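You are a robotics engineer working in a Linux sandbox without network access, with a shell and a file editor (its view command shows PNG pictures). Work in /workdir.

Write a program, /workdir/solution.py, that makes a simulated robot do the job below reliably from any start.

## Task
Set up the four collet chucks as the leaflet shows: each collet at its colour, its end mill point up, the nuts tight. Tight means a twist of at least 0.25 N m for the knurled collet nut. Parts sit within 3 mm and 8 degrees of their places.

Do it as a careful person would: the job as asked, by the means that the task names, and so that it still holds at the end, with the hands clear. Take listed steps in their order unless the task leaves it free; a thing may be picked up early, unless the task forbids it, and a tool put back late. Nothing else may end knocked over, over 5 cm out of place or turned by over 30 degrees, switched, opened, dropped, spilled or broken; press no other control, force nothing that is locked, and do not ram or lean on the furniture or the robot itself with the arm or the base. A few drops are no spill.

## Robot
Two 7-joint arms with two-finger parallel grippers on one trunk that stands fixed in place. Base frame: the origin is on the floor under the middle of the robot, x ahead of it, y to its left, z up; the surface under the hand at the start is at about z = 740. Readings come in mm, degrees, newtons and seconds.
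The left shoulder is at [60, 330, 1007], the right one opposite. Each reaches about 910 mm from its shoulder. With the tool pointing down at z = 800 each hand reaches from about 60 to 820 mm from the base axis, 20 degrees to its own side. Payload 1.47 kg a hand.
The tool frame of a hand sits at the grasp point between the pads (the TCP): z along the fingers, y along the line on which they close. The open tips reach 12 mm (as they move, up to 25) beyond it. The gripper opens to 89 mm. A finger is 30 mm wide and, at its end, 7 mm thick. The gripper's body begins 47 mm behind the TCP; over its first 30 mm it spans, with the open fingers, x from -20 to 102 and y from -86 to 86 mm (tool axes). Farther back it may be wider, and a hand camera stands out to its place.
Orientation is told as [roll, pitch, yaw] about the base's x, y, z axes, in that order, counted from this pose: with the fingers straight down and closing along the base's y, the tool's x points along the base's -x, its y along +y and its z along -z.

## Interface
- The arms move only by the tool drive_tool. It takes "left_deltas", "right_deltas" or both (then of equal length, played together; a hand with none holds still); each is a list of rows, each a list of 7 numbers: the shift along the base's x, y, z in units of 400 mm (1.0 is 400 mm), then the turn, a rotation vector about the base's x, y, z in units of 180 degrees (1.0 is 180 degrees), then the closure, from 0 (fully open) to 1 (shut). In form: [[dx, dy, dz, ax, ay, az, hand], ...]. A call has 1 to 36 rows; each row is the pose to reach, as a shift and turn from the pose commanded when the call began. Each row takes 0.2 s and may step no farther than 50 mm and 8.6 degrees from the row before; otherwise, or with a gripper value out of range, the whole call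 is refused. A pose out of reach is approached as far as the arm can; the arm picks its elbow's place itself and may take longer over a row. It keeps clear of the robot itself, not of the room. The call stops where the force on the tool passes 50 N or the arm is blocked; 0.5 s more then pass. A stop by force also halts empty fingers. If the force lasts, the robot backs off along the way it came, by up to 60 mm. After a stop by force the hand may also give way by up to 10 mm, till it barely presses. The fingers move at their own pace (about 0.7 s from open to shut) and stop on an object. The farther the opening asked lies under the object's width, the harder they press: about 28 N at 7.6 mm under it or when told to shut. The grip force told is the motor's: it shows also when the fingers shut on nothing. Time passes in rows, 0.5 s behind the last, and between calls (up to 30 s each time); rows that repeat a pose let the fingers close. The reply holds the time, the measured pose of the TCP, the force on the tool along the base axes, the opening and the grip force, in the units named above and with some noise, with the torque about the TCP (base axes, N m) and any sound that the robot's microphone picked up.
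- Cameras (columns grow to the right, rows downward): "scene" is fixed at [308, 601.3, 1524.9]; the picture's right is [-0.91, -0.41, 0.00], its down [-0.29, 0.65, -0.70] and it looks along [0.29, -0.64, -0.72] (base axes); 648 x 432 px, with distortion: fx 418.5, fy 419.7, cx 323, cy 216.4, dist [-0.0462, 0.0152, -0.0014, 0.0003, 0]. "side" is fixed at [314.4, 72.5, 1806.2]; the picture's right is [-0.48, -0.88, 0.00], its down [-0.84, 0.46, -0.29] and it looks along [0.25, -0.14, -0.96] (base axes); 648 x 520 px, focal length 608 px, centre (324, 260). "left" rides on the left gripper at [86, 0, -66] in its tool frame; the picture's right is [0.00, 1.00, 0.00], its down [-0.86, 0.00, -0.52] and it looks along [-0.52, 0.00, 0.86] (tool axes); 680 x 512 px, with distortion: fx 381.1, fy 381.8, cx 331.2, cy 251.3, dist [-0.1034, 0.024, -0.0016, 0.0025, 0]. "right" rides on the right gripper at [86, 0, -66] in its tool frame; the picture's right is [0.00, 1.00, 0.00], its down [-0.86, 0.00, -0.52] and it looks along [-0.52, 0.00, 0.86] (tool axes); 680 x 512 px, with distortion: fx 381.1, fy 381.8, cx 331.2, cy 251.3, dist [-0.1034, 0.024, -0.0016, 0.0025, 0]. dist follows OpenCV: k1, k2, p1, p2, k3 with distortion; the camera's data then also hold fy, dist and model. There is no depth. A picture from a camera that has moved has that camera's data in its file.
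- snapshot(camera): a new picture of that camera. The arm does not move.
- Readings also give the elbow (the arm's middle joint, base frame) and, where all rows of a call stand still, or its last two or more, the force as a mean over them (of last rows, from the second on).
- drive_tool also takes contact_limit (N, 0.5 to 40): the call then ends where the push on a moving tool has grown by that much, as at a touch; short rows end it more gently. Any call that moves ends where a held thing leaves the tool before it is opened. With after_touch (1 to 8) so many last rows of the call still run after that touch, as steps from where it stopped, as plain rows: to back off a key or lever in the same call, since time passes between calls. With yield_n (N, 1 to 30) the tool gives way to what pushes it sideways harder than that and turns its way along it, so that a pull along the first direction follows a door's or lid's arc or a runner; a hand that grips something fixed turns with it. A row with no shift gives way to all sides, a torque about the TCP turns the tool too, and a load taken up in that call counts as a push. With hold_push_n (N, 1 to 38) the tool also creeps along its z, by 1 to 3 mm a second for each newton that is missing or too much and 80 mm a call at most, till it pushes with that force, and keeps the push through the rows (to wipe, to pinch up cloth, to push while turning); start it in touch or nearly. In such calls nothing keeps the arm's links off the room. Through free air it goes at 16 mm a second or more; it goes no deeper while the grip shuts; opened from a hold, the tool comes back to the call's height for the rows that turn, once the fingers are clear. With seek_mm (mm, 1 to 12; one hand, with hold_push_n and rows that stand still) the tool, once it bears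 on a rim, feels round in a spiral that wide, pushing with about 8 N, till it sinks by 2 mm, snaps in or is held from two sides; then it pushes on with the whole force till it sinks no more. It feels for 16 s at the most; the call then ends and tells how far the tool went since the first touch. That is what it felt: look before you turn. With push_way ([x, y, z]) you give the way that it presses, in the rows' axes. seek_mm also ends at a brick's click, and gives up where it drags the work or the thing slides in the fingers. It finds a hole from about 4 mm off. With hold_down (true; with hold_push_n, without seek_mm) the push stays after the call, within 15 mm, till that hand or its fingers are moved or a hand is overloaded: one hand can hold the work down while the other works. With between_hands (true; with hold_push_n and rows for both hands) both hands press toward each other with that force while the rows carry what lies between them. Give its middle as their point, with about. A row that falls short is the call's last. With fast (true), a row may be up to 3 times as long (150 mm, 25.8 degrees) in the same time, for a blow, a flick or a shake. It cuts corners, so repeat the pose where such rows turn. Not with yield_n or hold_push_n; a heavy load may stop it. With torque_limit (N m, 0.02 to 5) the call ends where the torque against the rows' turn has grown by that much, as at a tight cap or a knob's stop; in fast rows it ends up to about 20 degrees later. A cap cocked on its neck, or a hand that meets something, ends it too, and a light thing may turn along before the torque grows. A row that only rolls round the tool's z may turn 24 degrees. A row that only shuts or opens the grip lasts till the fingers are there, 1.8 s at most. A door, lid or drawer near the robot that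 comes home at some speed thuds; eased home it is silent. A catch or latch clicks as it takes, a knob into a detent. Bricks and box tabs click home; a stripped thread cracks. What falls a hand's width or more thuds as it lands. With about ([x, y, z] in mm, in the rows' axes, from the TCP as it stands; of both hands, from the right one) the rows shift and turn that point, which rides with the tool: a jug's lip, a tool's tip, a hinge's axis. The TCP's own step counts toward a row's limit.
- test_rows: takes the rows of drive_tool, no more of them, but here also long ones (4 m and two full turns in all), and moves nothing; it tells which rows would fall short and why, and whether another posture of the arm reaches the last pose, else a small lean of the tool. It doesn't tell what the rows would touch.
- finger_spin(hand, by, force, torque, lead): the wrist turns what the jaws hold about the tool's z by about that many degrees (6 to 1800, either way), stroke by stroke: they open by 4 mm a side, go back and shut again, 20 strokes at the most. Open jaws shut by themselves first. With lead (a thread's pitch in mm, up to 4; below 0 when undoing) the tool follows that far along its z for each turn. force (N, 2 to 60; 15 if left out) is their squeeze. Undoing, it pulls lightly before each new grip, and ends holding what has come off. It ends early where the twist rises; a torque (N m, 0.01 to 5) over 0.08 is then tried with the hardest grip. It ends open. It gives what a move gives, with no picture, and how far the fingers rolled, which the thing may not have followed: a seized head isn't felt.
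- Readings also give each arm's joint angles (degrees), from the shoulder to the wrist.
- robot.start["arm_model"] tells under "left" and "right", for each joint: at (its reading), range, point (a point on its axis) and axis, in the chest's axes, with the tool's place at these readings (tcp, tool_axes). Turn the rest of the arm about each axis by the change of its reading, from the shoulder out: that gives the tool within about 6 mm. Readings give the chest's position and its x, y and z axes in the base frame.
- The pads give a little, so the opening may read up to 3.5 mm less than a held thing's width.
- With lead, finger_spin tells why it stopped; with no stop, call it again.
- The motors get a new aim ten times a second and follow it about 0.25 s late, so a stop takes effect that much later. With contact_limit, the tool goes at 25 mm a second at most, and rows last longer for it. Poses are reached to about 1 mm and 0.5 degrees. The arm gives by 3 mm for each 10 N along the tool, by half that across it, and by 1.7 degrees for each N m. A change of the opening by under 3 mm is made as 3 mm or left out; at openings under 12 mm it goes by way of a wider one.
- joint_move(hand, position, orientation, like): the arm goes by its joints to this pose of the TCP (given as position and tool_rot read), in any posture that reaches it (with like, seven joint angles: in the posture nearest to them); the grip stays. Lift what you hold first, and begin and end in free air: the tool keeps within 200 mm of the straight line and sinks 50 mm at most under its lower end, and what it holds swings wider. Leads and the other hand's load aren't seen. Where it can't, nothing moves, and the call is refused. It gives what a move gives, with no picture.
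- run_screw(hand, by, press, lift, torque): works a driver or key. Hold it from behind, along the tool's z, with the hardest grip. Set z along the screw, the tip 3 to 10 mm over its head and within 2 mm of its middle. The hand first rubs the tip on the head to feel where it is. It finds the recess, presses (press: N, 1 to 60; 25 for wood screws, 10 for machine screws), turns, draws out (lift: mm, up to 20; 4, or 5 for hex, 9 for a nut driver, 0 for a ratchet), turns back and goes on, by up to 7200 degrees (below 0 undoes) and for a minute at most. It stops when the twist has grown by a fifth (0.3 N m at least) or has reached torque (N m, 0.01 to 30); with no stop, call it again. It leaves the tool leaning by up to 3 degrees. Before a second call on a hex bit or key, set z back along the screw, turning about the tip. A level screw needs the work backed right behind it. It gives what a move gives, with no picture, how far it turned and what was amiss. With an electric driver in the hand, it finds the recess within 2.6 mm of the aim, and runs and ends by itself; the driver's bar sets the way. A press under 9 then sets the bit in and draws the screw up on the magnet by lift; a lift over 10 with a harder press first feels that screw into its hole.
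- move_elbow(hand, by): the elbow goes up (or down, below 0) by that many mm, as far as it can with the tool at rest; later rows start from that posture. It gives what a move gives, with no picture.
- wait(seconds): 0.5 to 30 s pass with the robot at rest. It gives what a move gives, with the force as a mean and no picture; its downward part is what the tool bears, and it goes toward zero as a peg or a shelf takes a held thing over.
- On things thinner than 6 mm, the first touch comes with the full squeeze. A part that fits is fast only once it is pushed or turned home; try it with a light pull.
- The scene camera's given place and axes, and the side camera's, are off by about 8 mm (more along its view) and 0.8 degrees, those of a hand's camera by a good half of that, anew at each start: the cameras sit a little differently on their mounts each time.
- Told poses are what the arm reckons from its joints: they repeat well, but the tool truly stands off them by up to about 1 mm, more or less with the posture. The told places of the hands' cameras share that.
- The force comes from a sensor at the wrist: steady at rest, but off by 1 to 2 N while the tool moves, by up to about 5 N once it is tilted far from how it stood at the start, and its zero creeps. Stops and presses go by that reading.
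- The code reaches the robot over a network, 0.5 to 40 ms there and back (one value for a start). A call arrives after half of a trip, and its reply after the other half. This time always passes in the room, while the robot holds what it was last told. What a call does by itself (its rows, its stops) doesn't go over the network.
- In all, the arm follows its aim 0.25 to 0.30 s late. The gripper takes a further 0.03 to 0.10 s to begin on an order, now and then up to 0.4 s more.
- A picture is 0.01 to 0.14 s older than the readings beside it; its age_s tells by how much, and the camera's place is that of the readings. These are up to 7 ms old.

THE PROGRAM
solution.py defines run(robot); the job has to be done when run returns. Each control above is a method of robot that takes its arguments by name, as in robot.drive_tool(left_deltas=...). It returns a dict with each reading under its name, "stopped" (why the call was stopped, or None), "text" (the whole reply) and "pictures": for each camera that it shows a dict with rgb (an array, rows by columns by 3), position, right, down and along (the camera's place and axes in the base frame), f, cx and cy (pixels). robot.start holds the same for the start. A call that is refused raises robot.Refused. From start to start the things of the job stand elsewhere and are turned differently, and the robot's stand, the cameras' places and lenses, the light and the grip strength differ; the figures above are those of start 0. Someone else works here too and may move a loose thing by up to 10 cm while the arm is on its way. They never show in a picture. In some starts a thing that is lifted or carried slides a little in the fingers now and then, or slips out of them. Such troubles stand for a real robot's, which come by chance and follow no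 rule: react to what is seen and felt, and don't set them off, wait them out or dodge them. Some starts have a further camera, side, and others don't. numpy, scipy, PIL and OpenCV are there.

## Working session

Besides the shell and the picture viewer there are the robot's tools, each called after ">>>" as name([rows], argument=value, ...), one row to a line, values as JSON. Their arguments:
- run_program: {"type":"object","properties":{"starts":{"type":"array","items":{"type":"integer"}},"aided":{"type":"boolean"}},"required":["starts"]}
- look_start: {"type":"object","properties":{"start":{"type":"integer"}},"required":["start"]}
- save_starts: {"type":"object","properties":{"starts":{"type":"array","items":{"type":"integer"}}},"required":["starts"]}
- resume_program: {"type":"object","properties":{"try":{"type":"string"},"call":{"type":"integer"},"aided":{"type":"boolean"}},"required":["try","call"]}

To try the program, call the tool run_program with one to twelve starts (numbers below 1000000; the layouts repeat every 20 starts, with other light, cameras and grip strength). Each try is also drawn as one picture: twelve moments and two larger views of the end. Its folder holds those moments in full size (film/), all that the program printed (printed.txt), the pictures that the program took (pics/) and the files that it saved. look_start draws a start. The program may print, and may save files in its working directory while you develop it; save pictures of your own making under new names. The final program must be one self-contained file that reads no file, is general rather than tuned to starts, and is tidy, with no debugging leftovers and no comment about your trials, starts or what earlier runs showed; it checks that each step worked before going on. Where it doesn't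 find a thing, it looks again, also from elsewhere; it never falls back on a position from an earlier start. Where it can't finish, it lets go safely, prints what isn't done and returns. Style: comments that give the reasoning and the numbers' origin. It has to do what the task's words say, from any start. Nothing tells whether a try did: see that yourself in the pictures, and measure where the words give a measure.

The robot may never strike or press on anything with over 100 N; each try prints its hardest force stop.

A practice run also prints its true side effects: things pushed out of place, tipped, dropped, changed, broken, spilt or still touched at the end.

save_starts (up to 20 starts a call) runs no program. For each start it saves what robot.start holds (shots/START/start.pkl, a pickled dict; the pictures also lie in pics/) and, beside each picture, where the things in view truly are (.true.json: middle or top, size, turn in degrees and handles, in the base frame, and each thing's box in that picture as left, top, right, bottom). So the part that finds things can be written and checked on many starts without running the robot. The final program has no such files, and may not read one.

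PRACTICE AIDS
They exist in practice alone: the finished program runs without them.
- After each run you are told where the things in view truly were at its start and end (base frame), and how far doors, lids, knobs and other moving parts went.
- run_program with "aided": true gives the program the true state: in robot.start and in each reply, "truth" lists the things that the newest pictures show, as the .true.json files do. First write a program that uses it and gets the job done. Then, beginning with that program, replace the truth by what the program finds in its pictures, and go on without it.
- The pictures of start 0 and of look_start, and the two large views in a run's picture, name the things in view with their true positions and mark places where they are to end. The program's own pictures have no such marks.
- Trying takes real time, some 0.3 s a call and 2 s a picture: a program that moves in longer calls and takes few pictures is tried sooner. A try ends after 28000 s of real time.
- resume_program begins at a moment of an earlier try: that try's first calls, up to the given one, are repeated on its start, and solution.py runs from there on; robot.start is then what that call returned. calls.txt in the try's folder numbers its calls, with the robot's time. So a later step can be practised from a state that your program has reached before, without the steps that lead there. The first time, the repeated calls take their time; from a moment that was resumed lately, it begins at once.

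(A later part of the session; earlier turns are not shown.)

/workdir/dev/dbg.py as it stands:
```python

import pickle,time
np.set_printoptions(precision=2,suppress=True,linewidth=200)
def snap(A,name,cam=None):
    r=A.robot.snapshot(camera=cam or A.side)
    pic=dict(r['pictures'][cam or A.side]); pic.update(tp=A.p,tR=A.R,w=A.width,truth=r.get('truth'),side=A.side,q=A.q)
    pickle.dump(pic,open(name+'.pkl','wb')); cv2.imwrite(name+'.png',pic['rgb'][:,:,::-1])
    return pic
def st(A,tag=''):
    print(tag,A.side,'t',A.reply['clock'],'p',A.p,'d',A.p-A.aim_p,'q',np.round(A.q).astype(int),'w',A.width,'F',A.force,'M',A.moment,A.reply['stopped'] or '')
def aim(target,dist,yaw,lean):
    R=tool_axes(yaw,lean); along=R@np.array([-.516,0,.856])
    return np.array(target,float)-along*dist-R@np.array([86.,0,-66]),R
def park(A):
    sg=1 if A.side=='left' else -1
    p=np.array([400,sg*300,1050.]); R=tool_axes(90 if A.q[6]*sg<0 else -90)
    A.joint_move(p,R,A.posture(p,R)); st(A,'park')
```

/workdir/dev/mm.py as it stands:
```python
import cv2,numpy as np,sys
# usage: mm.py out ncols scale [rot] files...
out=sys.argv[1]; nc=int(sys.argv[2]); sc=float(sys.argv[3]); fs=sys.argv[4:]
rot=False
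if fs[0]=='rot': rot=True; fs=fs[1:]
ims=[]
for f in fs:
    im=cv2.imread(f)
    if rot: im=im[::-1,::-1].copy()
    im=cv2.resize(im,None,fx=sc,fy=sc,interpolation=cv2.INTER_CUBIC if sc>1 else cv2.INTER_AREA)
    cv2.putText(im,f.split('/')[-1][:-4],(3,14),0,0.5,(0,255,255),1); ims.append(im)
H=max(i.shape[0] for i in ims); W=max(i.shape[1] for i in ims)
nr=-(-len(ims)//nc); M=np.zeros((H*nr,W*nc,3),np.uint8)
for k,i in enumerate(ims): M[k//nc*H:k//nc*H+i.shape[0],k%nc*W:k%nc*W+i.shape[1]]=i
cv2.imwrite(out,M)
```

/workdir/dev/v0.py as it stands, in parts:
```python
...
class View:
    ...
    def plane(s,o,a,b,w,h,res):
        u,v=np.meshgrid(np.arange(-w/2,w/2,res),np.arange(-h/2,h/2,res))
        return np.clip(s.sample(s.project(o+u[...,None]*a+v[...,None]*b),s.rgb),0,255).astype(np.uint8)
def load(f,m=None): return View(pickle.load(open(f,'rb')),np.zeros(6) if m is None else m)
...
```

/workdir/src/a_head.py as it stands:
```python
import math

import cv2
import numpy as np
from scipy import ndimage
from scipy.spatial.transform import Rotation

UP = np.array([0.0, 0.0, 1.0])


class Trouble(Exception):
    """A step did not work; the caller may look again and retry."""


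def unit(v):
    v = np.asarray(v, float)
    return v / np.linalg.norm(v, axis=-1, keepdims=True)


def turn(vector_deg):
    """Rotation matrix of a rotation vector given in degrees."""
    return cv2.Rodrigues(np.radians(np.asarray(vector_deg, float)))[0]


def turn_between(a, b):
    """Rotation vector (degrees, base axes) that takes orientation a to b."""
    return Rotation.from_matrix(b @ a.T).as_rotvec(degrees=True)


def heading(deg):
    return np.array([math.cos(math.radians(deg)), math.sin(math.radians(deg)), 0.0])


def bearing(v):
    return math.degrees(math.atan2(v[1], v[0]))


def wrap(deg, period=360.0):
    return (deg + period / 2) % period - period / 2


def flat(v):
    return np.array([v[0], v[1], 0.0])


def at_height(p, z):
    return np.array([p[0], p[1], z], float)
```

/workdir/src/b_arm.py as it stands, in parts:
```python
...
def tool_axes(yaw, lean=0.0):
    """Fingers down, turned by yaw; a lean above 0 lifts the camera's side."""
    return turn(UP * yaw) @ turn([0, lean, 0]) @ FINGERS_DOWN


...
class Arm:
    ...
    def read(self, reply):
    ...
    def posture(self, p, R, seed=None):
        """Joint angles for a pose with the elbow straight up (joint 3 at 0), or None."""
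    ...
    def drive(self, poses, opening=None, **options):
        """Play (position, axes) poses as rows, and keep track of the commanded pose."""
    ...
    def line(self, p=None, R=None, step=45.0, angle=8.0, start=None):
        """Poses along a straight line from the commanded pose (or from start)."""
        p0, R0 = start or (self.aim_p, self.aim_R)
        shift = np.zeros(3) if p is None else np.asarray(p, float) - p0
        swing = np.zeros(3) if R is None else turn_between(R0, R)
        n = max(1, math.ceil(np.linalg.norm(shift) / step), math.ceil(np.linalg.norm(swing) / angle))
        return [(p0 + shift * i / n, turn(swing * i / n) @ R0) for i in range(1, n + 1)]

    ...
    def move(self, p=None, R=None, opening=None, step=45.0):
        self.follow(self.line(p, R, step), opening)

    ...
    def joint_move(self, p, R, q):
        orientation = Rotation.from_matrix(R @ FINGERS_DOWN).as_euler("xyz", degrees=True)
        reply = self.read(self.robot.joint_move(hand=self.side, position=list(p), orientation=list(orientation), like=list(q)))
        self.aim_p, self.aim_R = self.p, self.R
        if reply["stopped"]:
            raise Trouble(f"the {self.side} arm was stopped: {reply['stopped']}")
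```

View /workdir/dev/v.png

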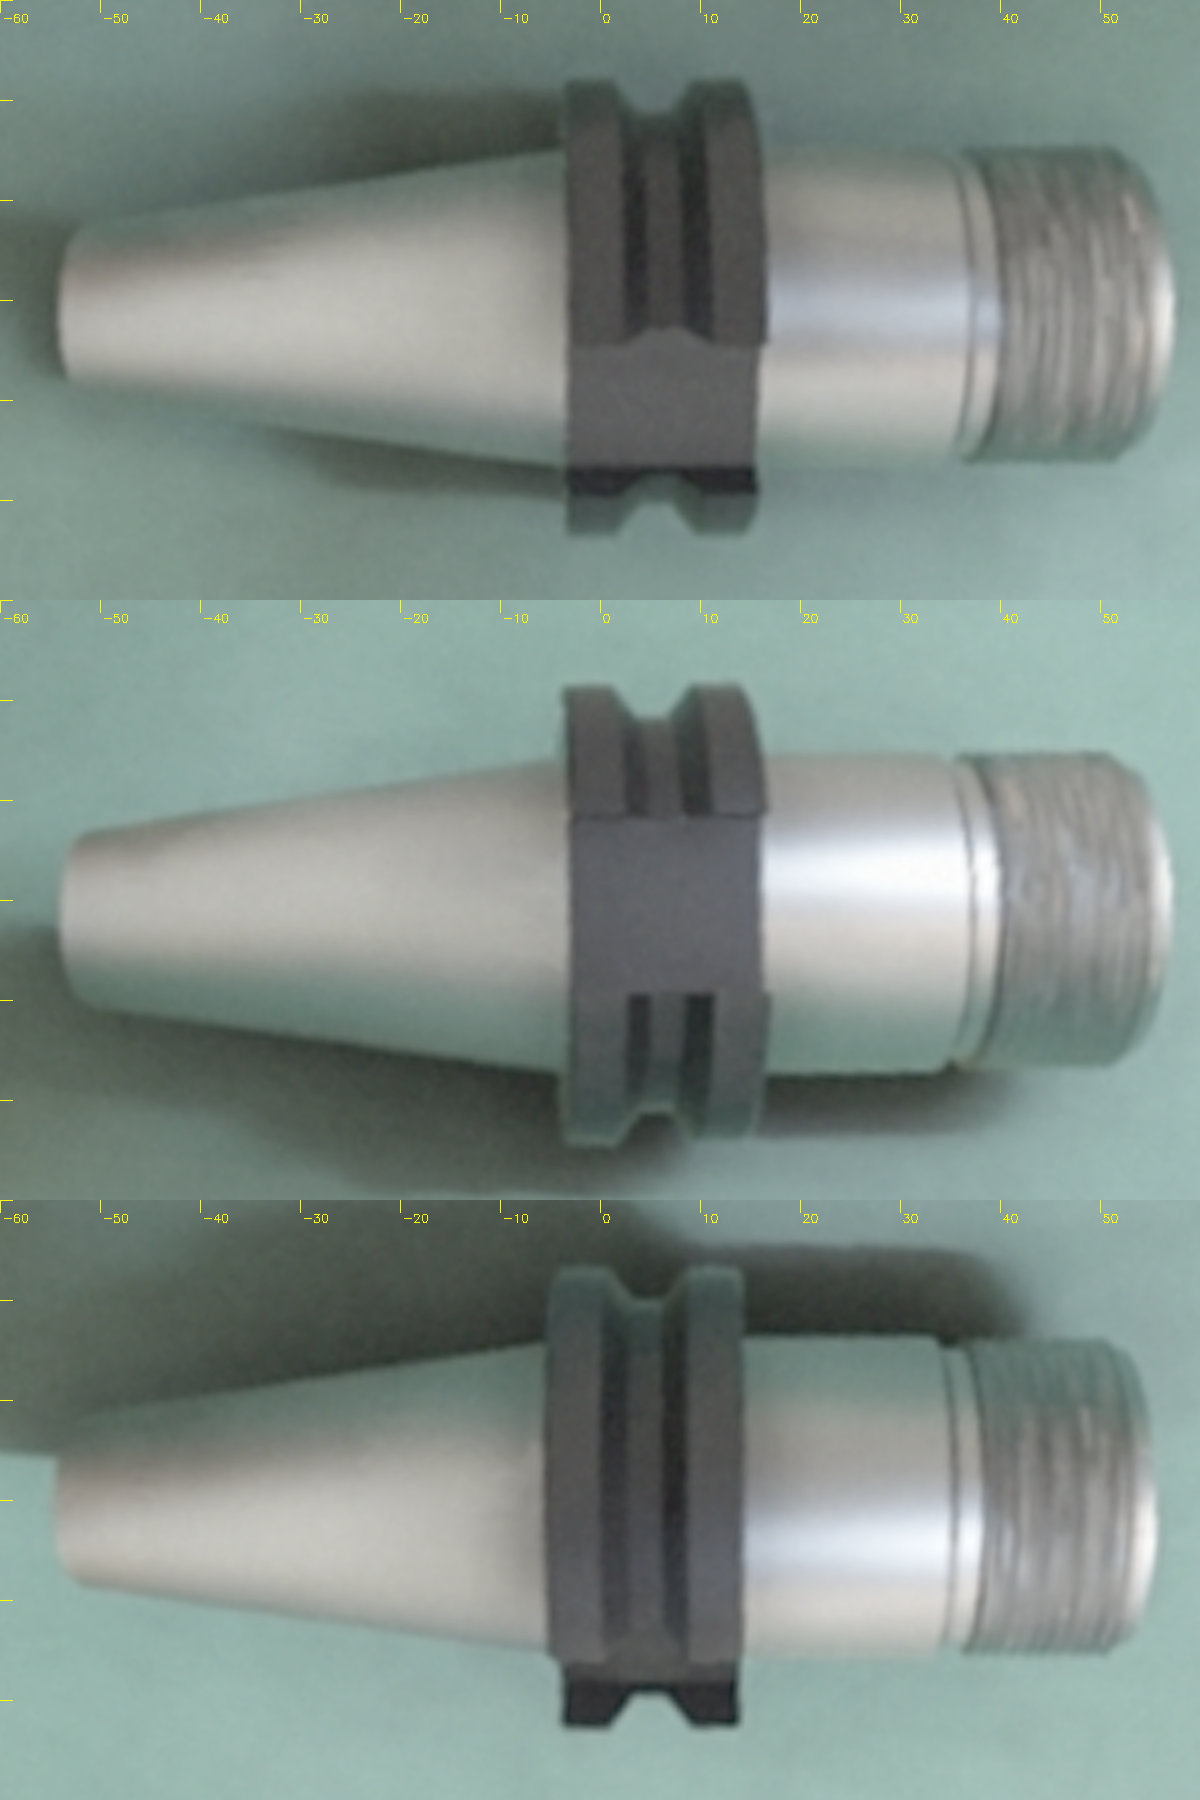

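```bash
cd /workdir && cat >> dev/v0.py <<'EOF'
def grid(im,res,w,h,step=10):
    im=im.copy()
    for u in np.arange(-w/2,w/2+.1,step):
        x=int(round((u+w/2)/res)); cv2.line(im,(x,0),(x,12),(255,255,0),1); cv2.putText(im,str(int(u)),(x+2,22),0,0.4,(255,255,0),1)
    for u in np.arange(-h/2,h/2+.1,step):
        x=int(round((u+h/2)/res)); cv2.line(im,(0,x),(12,x),(255,255,0),1); cv2.putText(im,str(int(-u)),(14,x+4),0,0.4,(255,255,0),1)
    return im
def gam(im,g=0.6): return (255*(im/255.)**g).astype(np.uint8)
EOF
cat > dev/ex8.py <<'EOF'
exec(open('dev/v0.py').read())
ml=np.load('dev/mount16_left.npy'); mr=np.load('dev/mount16_right.npy')
X,Y=np.eye(3)[:2]
rows=[]
for f in ['right_o00','right_o01']:
    v=load(f'runs/007_start16/{f}.pkl',mr)
    rows.append(grid(v.plane(np.array([580,-330,756.]),-Y,-X,300,200,0.25),0.25,300,200,20))
cv2.imwrite('dev/v.png',np.vstack(rows)[:,:,::-1])
ims=[]
for f,o in [('right_o04',[587,-228,780]),('right_o04',[587,-296,780]),('right_o05',[587,-228,780]),('right_o08',[453,-393,762]),('right_o07',[453,-393,762]),('right_o04',[521,-228,778])]:
    v=load(f'runs/007_start16/{f}.pkl',mr)
    ims.append(grid(gam(v.plane(np.array(o,float),-Y,-X,60,60,0.12)),0.12,60,60,5))
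cv2.imwrite('dev/v2.png',np.vstack([np.hstack(ims[:3]),np.hstack(ims[3:])])[:,:,::-1])
EOF
python3 dev/ex8.py
```

```text
(no output)
```

View /workdir/dev/v.png

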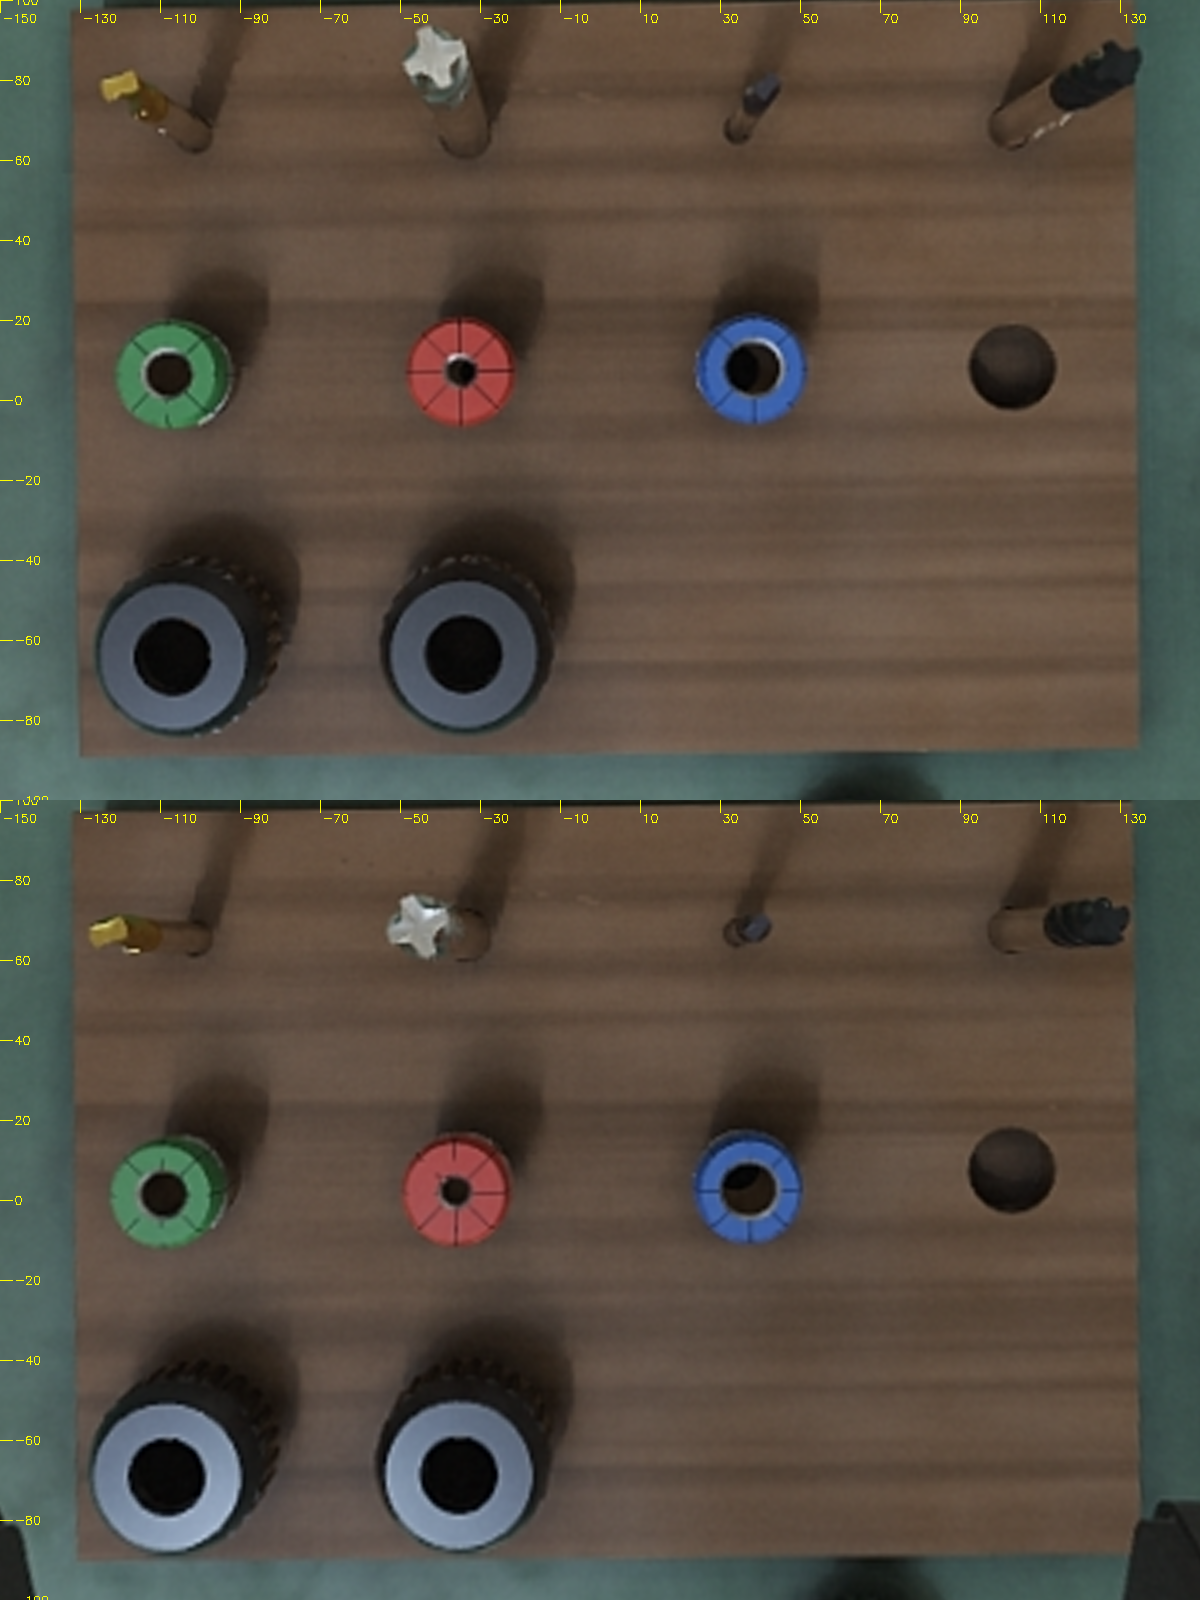

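View /workdir/dev/v2.png

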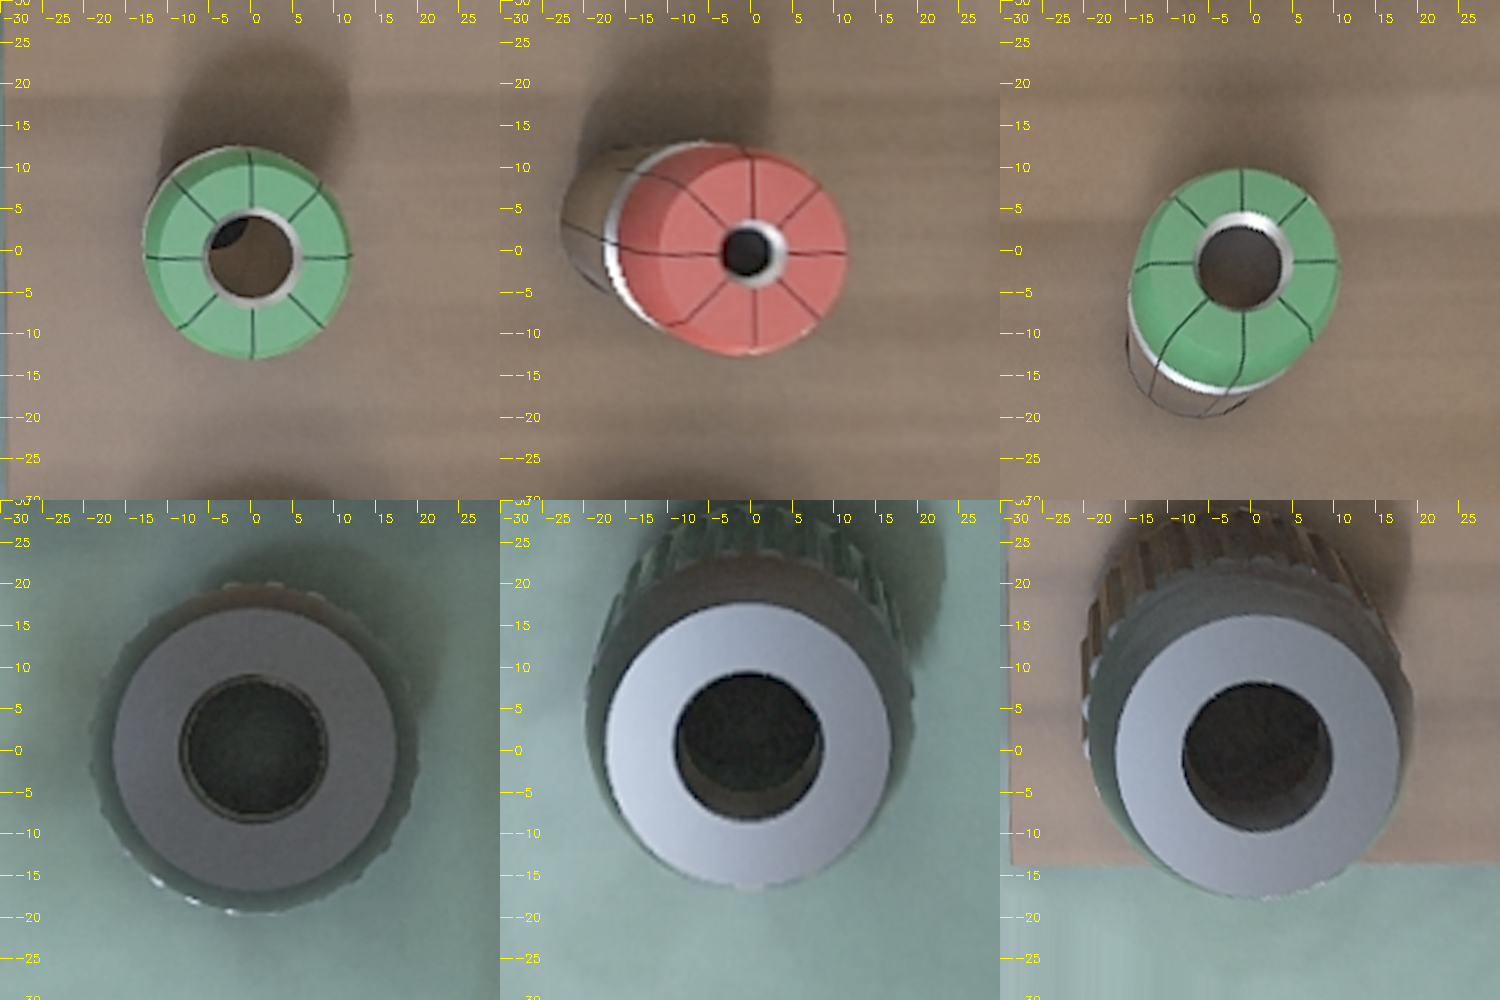

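```bash
cd /workdir && cat >> dev/dbg.py <<'EOF'
def best_yaw(A,p,yaws,lean=0):
    c=[(abs(q[6]),y) for y in yaws for q in [A.posture(np.array(p,float),tool_axes(y,lean))] if q is not None]
    return min(c)[1]
def go(A,p,R,h=960,opening=None):
    p=np.array(p,float)
    if A.aim_p[2]<h-1: A.move(at_height(A.aim_p,h),step=30)
    top=at_height(p,max(h,p[2])); A.joint_move(top,R,A.posture(top,R))
    A.move(top,R); A.move(p,R,opening,step=30)
def grip(A,w):
    A.drive([(A.aim_p,A.aim_R)],w); A.drive([(A.aim_p,A.aim_R)]*2,w); st(A,'grip')
def down(A,z,lim=5,step=5):
    s=A.drive(A.line(at_height(A.aim_p,z),step=step),contact_limit=lim); st(A,'down'); return s
def truth(A,name,near,cam='scene'):
    t=A.robot.snapshot(camera=cam)['truth']
    for x in t:
        if name in x['name'] and np.linalg.norm(np.array(x['centre'][:2])-near[:2])<30: print('  truth',x['name'],x['centre'],x['yaw'],x['tilt'],x['foot_top_z'])
EOF
cat > dev/mk.sh <<'EOF'
#!/bin/bash
cd /workdir; cat src/a_head.py src/b_arm.py dev/dbg.py "$@" > solution.py; python3 -m py_compile solution.py
EOF
chmod +x dev/mk.sh
cat > dev/t1.py <<'EOF'
def run(robot):
    L=Arm(robot,'left'); R=Arm(robot,'right')
    park(L); park(R)
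    B=np.array([507.7,36.1,802]); by=-170.8
    S=[B+heading(by)*70*(k-1.5) for k in range(4)]
    for k,(c,cy,dyaw,off) in enumerate([((520,320),87,0,0),((597,237),87,6,0),((600,317),177,0,2.5)]):
        y=best_yaw(L,[*c,900],[cy,cy+90,cy+180,cy+270])
        go(L,[*c,900],tool_axes(y),opening=60); snap(L,f'c{k}_pre')
        L.move([*c,851]); grip(L,20); snap(L,f'c{k}_held0')
        L.move([*c,950],step=20); L.move(); L.drive([(L.aim_p,L.aim_R)]*3); st(L,'lifted'); snap(L,f'c{k}_held1')
        y2=best_yaw(L,S[k]+UP*100,[y-cy+by+dyaw,y-cy+by+180+dyaw])
        go(L,S[k]+[off,0,110],tool_axes(y2)); snap(L,f'c{k}_over')
        L.move(at_height(L.aim_p,865),step=15); st(L,'in')
        down(L,840,6); snap(L,f'c{k}_down')
        if k==1:
            s=L.drive(L.line(R=tool_axes(y2-12),angle=1.5),hold_push_n=5); st(L,'turn'); print(L.reply['text'][:300]); snap(L,f'c{k}_turned')
        L.drive([(L.aim_p,L.aim_R)]*3); st(L,'rest')
        grip(L,50); L.move(at_height(L.aim_p,930)); snap(L,f'c{k}_after'); truth(L,'chuck',S[k],'left')
    park(L)
EOF
dev/mk.sh dev/t1.py
```

```text
(no output)
```

>>> run_program(starts=[16], aided=true)

```text
start 16: the program ran to its end; ended at 78 s after 85 calls; force stops 0; side effects: none; picture: runs/008_start16/film.png
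truly, at the start (base frame, mm): setting block middle [508.0, 36.0, 774.0], turned -171.0 degrees; collet chuck middle [520.0, 320.0, 808.0], turned 87.0 degrees; red collet middle [587.0, -296.0, 763.0], turned 90.0 degrees; six millimetre end mill middle [647.0, -364.0, 774.0], turned 90.0 degrees; collet chuck middle [361.0, 219.0, 763.0], turned 84.0 degrees; yellow collet middle [720.0, -456.0, 757.0], turned -169.0 degrees; eight millimetre end mill middle [647.0, -228.0, 777.0], turned 90.0 degrees; collet chuck middle [600.0, 317.0, 808.0], turned 177.0 degrees; green collet middle [587.0, -228.0, 763.0], turned 90.0 degrees; ten millimetre end mill middle [647.0, -432.0, 782.0], turned 90.0 degrees; collet chuck middle [597.0, 237.0, 808.0], turned 87.0 degrees; blue collet middle [587.0, -364.0, 763.0], turned 90.0 degrees; twelve millimetre end mill middle [647.0, -296.0, 787.0], turned 90.0 degrees; knurled collet nut middle [521.0, -228.0, 767.0], turned 90.0 degrees; knurled collet nut middle [521.0, -296.0, 767.0], turned 90.0 degrees; knurled collet nut middle [453.0, -393.0, 751.0], turned 163.0 degrees
truly, at the end (base frame, mm): setting block middle [508.0, 36.0, 774.0], turned -171.0 degrees; collet chuck middle [612.0, 53.0, 806.0], turned 9.0 degrees; red collet middle [587.0, -296.0, 763.0], turned 90.0 degrees; six millimetre end mill middle [647.0, -364.0, 774.0], turned 90.0 degrees; collet chuck middle [361.0, 219.0, 763.0], turned 84.0 degrees; yellow collet middle [720.0, -456.0, 757.0], turned -169.0 degrees; eight millimetre end mill middle [647.0, -228.0, 777.0], turned 90.0 degrees; collet chuck middle [474.0, 31.0, 806.0], turned -171.0 degrees; green collet middle [587.0, -228.0, 763.0], turned 90.0 degrees; ten millimetre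 end mill middle [647.0, -432.0, 782.0], turned 90.0 degrees; collet chuck middle [543.0, 42.0, 806.0], turned 8.0 degrees; blue collet middle [587.0, -364.0, 763.0], turned 90.0 degrees; twelve millimetre end mill middle [647.0, -296.0, 787.0], turned 90.0 degrees; knurled collet nut middle [521.0, -228.0, 767.0], turned 90.0 degrees; knurled collet nut middle [521.0, -296.0, 767.0], turned 90.0 degrees; knurled collet nut middle [453.0, -393.0, 751.0], turned 163.0 degrees
7.  950.1] d [-0.12 -0.03  0.02] q [  9  15   1 101   0  64   7] w 31.7 F [ 0.2  0.2 -5.1] M [-0.02  0.03  0.01] 
in left t 44.3 p [541.9  41.6 865.3] d [-0.19  0.1   0.15] q [ 29  24   2 103  -1  53 -44] w 31.7 F [ 0.1 -0.3 -5. ] M [0.03 0.   0.01] 
down left t 45.8 p [541.8  41.5 854.4] d [0. 0. 0.] q [ 29  24   2 104  -1  52 -44] w 31.7 F [ 0.4  0.3 -5.2] M [-0.06 -0.05  0.  ] stopped in row 5 (left hand): the force on the tool changed by as much as was asked; the commanded pose now lies on the row's line, as far along as the tool got
turn left t 48.0 p [542.7  41.3 848.6] d [0. 0. 0.] q [ 28  25   4 104  -2  51 -54] w 31.7 F [ 3.  -0.7 -1.9] M [-0.04  0.03  0.18] 
clock: 48.0
left_position: [542.7, 41.3, 848.6]
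left_tool_rot: [-0.2, 0.1, 93.5]
left_force: [3.0, -0.7, -1.9]
left_moment: [-0.04, 0.03, 0.18]
left_grip_width: 31.7
left_grip_force: 24.7
left_joint angles: [27.5, 24.9, 3.8, 104.3, -2.1, 50.8, -54.2]
left_elbow: [210.0, 247.9, 1250.9]
right_position
rest left t 49.1 p [542.7  41.3 848.6] d [0. 0. 0.] q [ 28  25   4 104  -2  51 -54] w 31.7 F [ 2.8 -0.8 -1.6] M [-0.03  0.06  0.18] 
grip left t 51.5 p [542.6  41.3 848.5] d [-0.1  0.  -0.1] q [ 28  25   4 104  -2  51 -54] w 49.9 F [-0.1  0.3  0. ] M [-0.04 -0.01  0.  ] 
  truth collet chuck [543.0, 42.0, 806.0] 8.0 0 [754.0, 858.0]
grip left t 61.8 p [600.4 316.4 851.3] d [ 0.2  -0.2   0.05] q [  3  21  -1 110   0  50  -2] w 31.7 F [ 0.9 -0.1  0.1] M [-0.01  0.   -0.02] 
lifted left t 65.2 p [600.3 317.3 949.5] d [ 0.12  0.13 -0.15] q [  2  14  -1 102   0  64  -2] w 31.7 F [ 0.1  0.2 -5.3] M [-0.03  0.01  0.  ] 
in left t 70.8 p [475.8  30.3 864.5] d [ 0.09 -0.18 -0.25] q [ 34  15   1 116   0  49  45] w 31.7 F [ 0.4  0.  -4.4] M [ 0.    0.07 -0.01] 
down left t 72.4 p [474.8  30.9 849.6] d [0. 0. 0.] q [ 34  16   1 117   0  47  45] w 31.7 F [-2.4  1.2 -3.6] M [0.04 0.1  0.01] stopped in row 5 (left hand): the force on the tool changed by as much as was asked; the commanded pose now lies on the row's line, as far along as the tool got
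rest left t 73.5 p [474.9  30.9 849.7] d [0.1 0.  0.1] q [ 34  16   1 117   0  47  45] w 31.7 F [-2.5  1.1 -4.3] M [0.03 0.09 0.01] 
grip left t 75.4 p [475.9  30.6 849.5] d [ 1.1 -0.3 -0.1] q [ 35  16   1 116  -1  47  46] w 50.6 F [0.1 0.2 0.1] M [-0.04  0.02  0.  ] 
  truth collet chuck [474.0, 31.0, 806.0] -171.0 0 [754.0, 858.0]
park left t 78.1 p [ 399.2  300.9 1049.9] d [0. 0. 0.] q [  6 -27   0 129   0  78  95] w 50.6 F [-0.1  0.1 -0.3] M [-0.02 -0.01  0.  ]
```

```bash
cd /workdir && head -12 runs/008_start16/printed.txt | cut -c1-200; python3 dev/mm.py dev/m0.png 3 0.8 runs/008_start16/c0_{pre,held0,held1,over,down,after}.png runs/008_start16/c1_{over,down,after}.png
```

```text
park left t 2.6 p [ 400.7  299.2 1050. ] d [0. 0. 0.] q [  5 -27   0 129   0  78 -85] w 89.0 F [-0.1 -0.1  0.1] M [ 0.01 -0.02  0.01] 
park right t 4.6 p [ 400.2 -299.7 1049.8] d [0. 0. 0.] q [  5 -27   0 129   0  78  95] w 89.0 F [-0.3  0.  -0.3] M [ 0.01 -0.05  0.  ] 
grip left t 12.7 p [520.5 319.7 851.3] d [ 0.25 -0.05 -0.05] q [ -1   8   2 128  -1  44  -1] w 31.7 F [1.1 0.9 0. ] M [-0.05 -0.01  0.03] 
lifted left t 16.1 p [520.3 320.5 949.3] d [ 0.2   0.1  -0.28] q [ -1  -1   2 121   0  60  -2] w 31.7 F [-0.2  0.3 -4.9] M [-0.04 -0.03  0.01] 
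in left t 21.9 p [611.2  53.4 864.9] d [-0.19  0.18 -0.05] q [ 26  34   1  87  -1  59 -54] w 31.7 F [ 0.2  0.2 -5.2] M [-0.03  0.03  0.01] 
down left t 23.5 p [611.6  53.3 849.2] d [0. 0. 0.] q [ 26  35   2  88  -1  57 -54] w 31.7 F [-0.5  0.1 -2.3] M [-0.01 -0.05  0.  ] stopped in row 5 (left hand): the force on the tool changed by as mu
rest left t 24.7 p [611.7  53.3 849.2] d [0.1 0.  0. ] q [ 26  35   2  88  -1  57 -54] w 31.7 F [-0.3  0.3 -3. ] M [-0.04 -0.03  0.01] 
grip left t 26.6 p [611.6  53.3 849.1] d [ 0.   0.  -0.1] q [ 26  35   2  88  -1  57 -54] w 50.6 F [0.1 0.3 0. ] M [-0.03  0.02  0.01] 
  truth collet chuck [612.0, 53.0, 806.0] 9.0 0 [754.0, 858.0]
grip left t 35.3 p [596.9 236.7 850.4] d [-0.05 -0.15 -0.4 ] q [  9  22   0 108   0  50   7] w 31.7 F [ 0.5 -0.2  0.2] M [ 0.05 -0.02 -0.02] 
lifted left t 38.8 p [596.5 237.  950.1] d [-0.12 -0.03  0.02] q [  9  15   1 101   0  64   7] w 31.7 F [ 0.2  0.2 -5.1] M [-0.02  0.03  0.01] 
in left t 44.3 p [541.9  41.6 865.3] d [-0.19  0.1   0.15] q [ 29  24   2 103  -1  53 -44] w 31.7 F [ 0.1 -0.3 -5. ] M [0.03 0.   0.01] 
```

View /workdir/dev/m0.png

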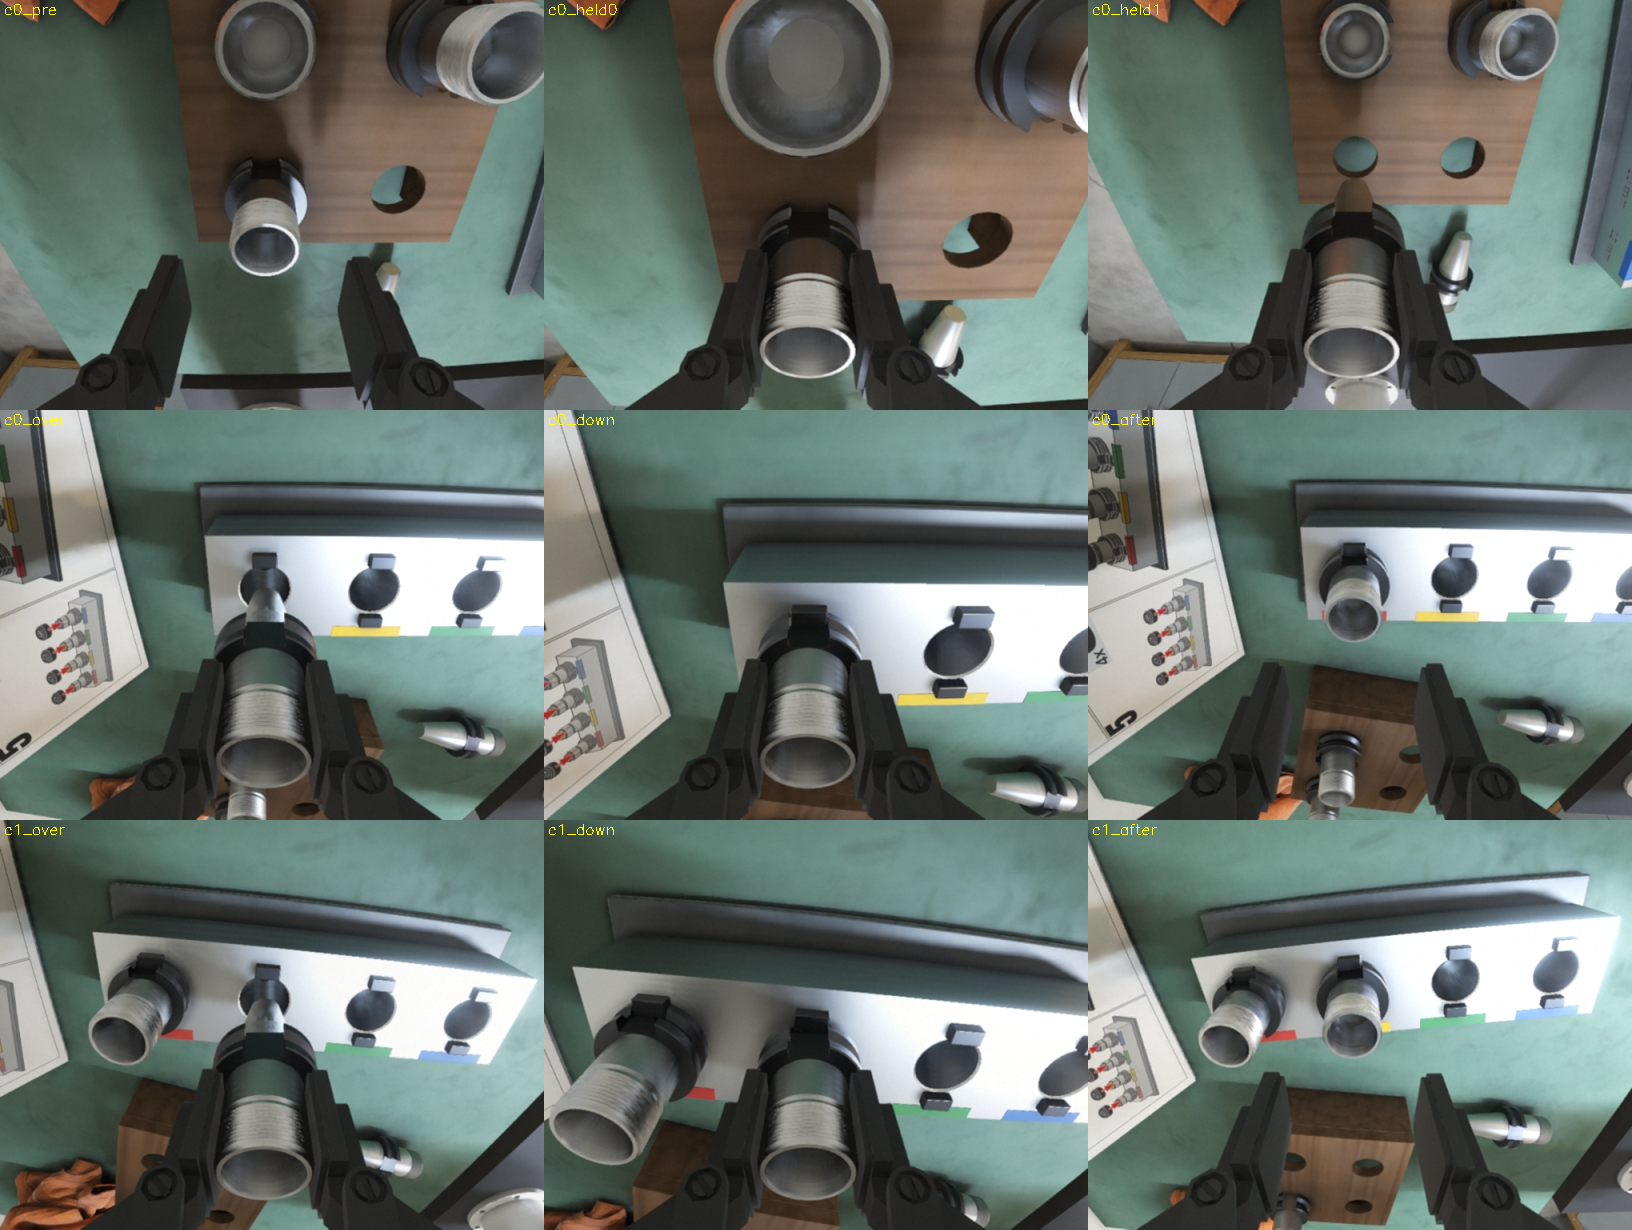

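```bash
cd /workdir && tail -3 runs/008_start16/calls.txt | cut -c1-200; cat >> dev/dbg.py <<'EOF'
def fix_start(robot,n):
    if 'arm_model' not in robot.start or 'left_position' not in robot.start:
        print('resumed; keys',list(robot.start)[:30])
        s=pickle.load(open(f'/workdir/shots/{n}/start.pkl','rb')); r=robot.wait(seconds=0.5)
        robot.start.update(r); robot.start['arm_model']=s['arm_model']
EOF
cat > dev/t2.py <<'EOF'
def run(robot):
    fix_start(robot,16)
    L=Arm(robot,'left'); R=Arm(robot,'right'); A=R
    B=np.array([507.7,36.1,802]); by=-170.8
    S=[B+heading(by)*70*(k-1.5) for k in range(4)]
    for k,c in ((0,(587,-296)),(1,(587,-364)),(2,(587,-228))):
        y=best_yaw(A,[*c,900],[90,180,270])
        go(A,[*c,830],tool_axes(y),opening=45); snap(A,f'k{k}_pre')
        A.move([*c,780-12+25]); grip(A,20); snap(A,f'k{k}_held0')
        A.move([*c,850],step=20); A.drive([(A.aim_p,A.aim_R)]*3); st(A,'lifted'); snap(A,f'k{k}_held1')
        y2=best_yaw(A,S[k]+UP*100,[by,by+90,by+180,by+270])
        go(A,at_height(S[k],915)+[k,0,0],tool_axes(y2)); snap(A,f'k{k}_over')
        down(A,870,3); snap(A,f'k{k}_down')
        grip(A,40); A.move(at_height(A.aim_p,930)); snap(A,f'k{k}_after'); truth(A,'collet',S[k],'right')
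    for k,c,top,d,off in ((0,(647,-364),803,6,0),(1,(647,-296),829,12,1),(2,(647,-432),818,10,2)):
        y=best_yaw(A,[*c,900],[90,180,270])
        go(A,[*c,top+45],tool_axes(y),opening=30); snap(A,f'm{k}_pre')
        A.move([*c,top-22+25]); grip(A,0); snap(A,f'm{k}_held0')
        A.move([*c,880],step=20); A.drive([(A.aim_p,A.aim_R)]*3); st(A,'lifted'); snap(A,f'm{k}_held1')
        y2=best_yaw(A,S[k]+UP*100,[by,by+90,by+180,by+270])
        reach=top+3-746
        go(A,at_height(S[k],875+reach)+[off,0,0],tool_axes(y2),h=980); snap(A,f'm{k}_over')
        down(A,895,3,3); snap(A,f'm{k}_down'); print('foot',A.p[2]-reach)
        if A.p[2]-reach>855:
            A.drive([(A.aim_p,A.aim_R)]*3,hold_push_n=5,seek_mm=4); st(A,'seek'); print(A.reply['text'][-400:]); print('foot',A.p[2]-reach); snap(A,f'm{k}_seek')
        grip(A,30); A.move(at_height(A.aim_p,970)); snap(A,f'm{k}_after'); truth(A,'mill',S[k],'right')
    park(A)
EOF
dev/mk.sh dev/t2.py
```

```text
83 76.4 s snapshot
84 76.4 s snapshot
85 78.1 s joint_move
```

>>> resume_program(try="008_start16", call=85, aided=true)

```text
start 16: the program crashed; ended at 182 s after 108 calls; force stops 0; side effects: none; picture: runs/009_start16/film.png
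truly, at the start (base frame, mm): setting block middle [508.0, 36.0, 774.0], turned -171.0 degrees; collet chuck middle [520.0, 320.0, 808.0], turned 87.0 degrees; red collet middle [587.0, -296.0, 763.0], turned 90.0 degrees; six millimetre end mill middle [647.0, -364.0, 774.0], turned 90.0 degrees; collet chuck middle [361.0, 219.0, 763.0], turned 84.0 degrees; yellow collet middle [720.0, -456.0, 757.0], turned -169.0 degrees; eight millimetre end mill middle [647.0, -228.0, 777.0], turned 90.0 degrees; collet chuck middle [600.0, 317.0, 808.0], turned 177.0 degrees; green collet middle [587.0, -228.0, 763.0], turned 90.0 degrees; ten millimetre end mill middle [647.0, -432.0, 782.0], turned 90.0 degrees; collet chuck middle [597.0, 237.0, 808.0], turned 87.0 degrees; blue collet middle [587.0, -364.0, 763.0], turned 90.0 degrees; twelve millimetre end mill middle [647.0, -296.0, 787.0], turned 90.0 degrees; knurled collet nut middle [521.0, -228.0, 767.0], turned 90.0 degrees; knurled collet nut middle [521.0, -296.0, 767.0], turned 90.0 degrees; knurled collet nut middle [453.0, -393.0, 751.0], turned 163.0 degrees
truly, at the end (base frame, mm): setting block middle [508.0, 36.0, 774.0], turned -171.0 degrees; collet chuck middle [612.0, 53.0, 806.0], turned 9.0 degrees; red collet middle [612.0, 53.0, 850.0], turned 99.0 degrees; six millimetre end mill middle [613.0, 53.0, 861.0], turned 101.0 degrees; collet chuck middle [361.0, 219.0, 763.0], turned 84.0 degrees; yellow collet middle [720.0, -456.0, 757.0], turned -169.0 degrees; eight millimetre end mill middle [647.0, -228.0, 777.0], turned 90.0 degrees; collet chuck middle [474.0, 31.0, 806.0], turned -171.0 degrees; green collet middle [474.0, 31.0, 850.0], turned 99.0 degrees; ten millimetre end mill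 middle [647.0, -432.0, 782.0], turned 90.0 degrees; collet chuck middle [543.0, 43.0, 806.0], turned 8.0 degrees; blue collet middle [543.0, 43.0, 850.0], turned 98.0 degrees; twelve millimetre end mill middle [533.0, -52.0, 751.0], turned -148.0 degrees; knurled collet nut middle [521.0, -228.0, 767.0], turned 90.0 degrees; knurled collet nut middle [521.0, -296.0, 767.0], turned 90.0 degrees; knurled collet nut middle [453.0, -393.0, 751.0], turned 163.0 degrees
right t 133.6 p [ 586.3 -227.2  849.9] d [-0.4  0.4 -0.3] q [ 11  20   0 111   1  49  11] w 25.3 F [-0.1  0.4 -1.1] M [-0.06 -0.02  0.  ] 
down right t 140.3 p [475.4  30.6 883.6] d [0. 0. 0.] q [ 41  20   0 105   0  55  32] w 25.3 F [-0.5  0.5  0.2] M [-0.05 -0.08  0.  ] stopped in row 9 (right hand): the force on the tool changed by as much as was asked; the commanded pose now lies on the row's line, as far along as the tool got
grip right t 142.6 p [475.4  30.6 883.6] d [0. 0. 0.] q [ 41  20   0 105   0  55  32] w 40.3 F [-0.5  0.3 -0.2] M [-0.05 -0.08  0.  ] 
  truth collet chuck [474.0, 31.0, 806.0] -171.0 0 [754.0, 858.0]
  truth green collet [474.0, 31.0, 850.0] 99.0 0 [833.0, 867.0]
grip right t 154.3 p [ 647.4 -364.4  807.2] d [ 0.25 -0.2   0.55] q [-3 33  0 98  0 48 -3] w 6.1 F [-0.5  0.5  2.1] M [-0.07 -0.06  0.  ] 
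lifted right t 156.8 p [ 646.1 -364.3  878.9] d [0.1 0.  0. ] q [-3 27  0 95  0 58 -3] w 6.1 F [-0.2  0.2 -0.1] M [-0.03 -0.03  0.  ] 
down right t 166.3 p [611.6  53.1 894.3] d [ 0.28  0.21 -0.7 ] q [34 46  1 63 -1 72 26] w 6.1 F [-0.3  0.4 -0.2] M [-0.04 -0.04  0.  ] 
foot 834.3
grip right t 168.4 p [611.6  53.1 894.3] d [ 0.28  0.21 -0.7 ] q [34 46  1 63 -1 72 26] w 30.1 F [-0.3  0.3 -0.2] M [-0.05 -0.04  0.  ] 
  truth six millimetre end mill [612.0, 53.0, 861.0] 101.0 0 [833.0, 890.0]
grip right t 176.5 p [ 647.1 -295.8  832.8] d [0.05 0.1  0.4 ] q [ 4 31  0 98  1 51  3] w 12.2 F [-0.2  0.3 -0.1] M [-0.05 -0.03  0.01] 
lifted right t 178.8 p [ 647.3 -296.   880.2] d [ 0.35 -0.05  0.55] q [ 4 27  0 95  1 58  3] w 12.2 F [-0.4  0.3 -1.1] M [-0.03 -0.05  0.01] 
Traceback (most recent call last):
  File "solution.py", line 257, in run
    go(A,at_height(S[k],875+reach)+[off,0,0],tool_axes(y2),h=980); snap(A,f'm{k}_over')
    ~~^^^^^^^^^^^^^^^^^^^^^^^^^^^^^^^^^^^^^^^^^^^^^^^^^^^^^^^^^^^
  File "solution.py", line 221, in go
    top=at_height(p,max(h,p[2])); A.joint_move(top,R,A.posture(top,R))
                                  ~~~~~~~~~~~~^^^^^^^^^^^^^^^^^^^^^^^^
  File "solution.py", line 197, in joint_move
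    raise Trouble(f"the {self.side} arm was stopped: {reply['stopped']}")
<run_path>.Trouble: the right arm was stopped: stopped (right hand): the held thing left the tool; the commanded pose is now the measured one
```

```bash
cd /workdir && head -18 runs/009_start16/printed.txt | cut -c1-160; python3 dev/mm.py dev/m0.png 3 0.8 runs/009_start16/k0_{pre,held1,over,down,after}.png runs/009_start16/m0_{pre,held1,over,down,after}.png runs/009_start16/m1_{pre,held1}.png; cat runs/009_start16/calls.txt | tail -12
```

```text
grip right t 85.9 p [ 586.4 -295.9  792.8] d [-0.2   0.05  0.  ] q [  4  25  -1 115   0  40   3] w 25.3 F [-0.2  0.4 -0.1] M [-0.05 -0.03  0.01] 
lifted right t 88.2 p [ 586.9 -295.9  849.8] d [ 0.    0.1  -0.25] q [  4  19  -1 113   0  48   3] w 25.3 F [-0.3  0.4 -1. ] M [-0.06 -0.04  0.01] 
down right t 95.5 p [611.7  53.  883.4] d [0. 0. 0.] q [34 46  1 65 -1 70 26] w 25.3 F [-0.1  0.3 -0.1] M [-0.06 -0.03  0.01] stopped in row 10 (right hand): th
grip right t 97.4 p [611.7  53.  883.5] d [0.  0.  0.1] q [34 46  1 65 -1 70 26] w 39.7 F [-0.4  0.5  0. ] M [-0.06 -0.05  0.  ] 
  truth collet chuck [612.0, 53.0, 806.0] 9.0 0 [754.0, 858.0]
  truth red collet [612.0, 53.0, 850.0] 99.0 0 [833.0, 867.0]
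grip right t 106.8 p [ 586.8 -364.   792.4] d [-0.35  0.2  -0.65] q [ -3  25   0 115   0  40  -4] w 25.3 F [ 0.1  0.3 -0.2] M [-0.06 -0.03  0.  ] 
lifted right t 109.2 p [ 587.  -363.8  849.6] d [ 0.1   0.15 -0.45] q [ -3  19  -1 113   0  48  -4] w 25.3 F [-0.1  0.1 -0.9] M [-0.01 -0.01  0.  ] 
down right t 117.8 p [543.2  42.5 883.5] d [0. 0. 0.] q [37 31  1 88 -1 60 29] w 25.3 F [-0.6  0.1 -0.1] M [-0.05 -0.03  0.01] stopped in row 9 (right hand): th
grip right t 119.8 p [543.2  42.5 883.5] d [0. 0. 0.] q [37 31  1 88 -1 60 29] w 40.3 F [-0.1  0.4 -0.3] M [-0.07 -0.01  0.01] 
  truth collet chuck [543.0, 42.0, 806.0] 8.0 0 [754.0, 858.0]
  truth blue collet [543.0, 42.0, 850.0] 99.0 0 [833.0, 867.0]
grip right t 131.3 p [ 587.1 -228.3  792.4] d [-0.25  0.3  -0.35] q [ 11  26   0 112   1  41  11] w 25.3 F [ 0.5 -1.1 -0.1] M [-0.12 -0.08  0.  ] 
lifted right t 133.6 p [ 586.3 -227.2  849.9] d [-0.4  0.4 -0.3] q [ 11  20   0 111   1  49  11] w 25.3 F [-0.1  0.4 -1.1] M [-0.06 -0.02  0.  ] 
down right t 140.3 p [475.4  30.6 883.6] d [0. 0. 0.] q [ 41  20   0 105   0  55  32] w 25.3 F [-0.5  0.5  0.2] M [-0.05 -0.08  0.  ] stopped in row 9 (right ha
grip right t 142.6 p [475.4  30.6 883.6] d [0. 0. 0.] q [ 41  20   0 105   0  55  32] w 40.3 F [-0.5  0.3 -0.2] M [-0.05 -0.08  0.  ] 
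  truth collet chuck [474.0, 31.0, 806.0] -171.0 0 [754.0, 858.0]
  truth green collet [474.0, 31.0, 850.0] 99.0 0 [833.0, 867.0]
182 171.8 s drive_tool
183 172.9 s drive_tool
184 172.9 s snapshot
185 174.4 s drive_tool
186 175.6 s drive_tool
187 176.5 s drive_tool
188 176.5 s snapshot
189 177.7 s drive_tool
190 178.8 s drive_tool
191 178.8 s snapshot
192 180.2 s drive_tool
193 181.9 s joint_move
```

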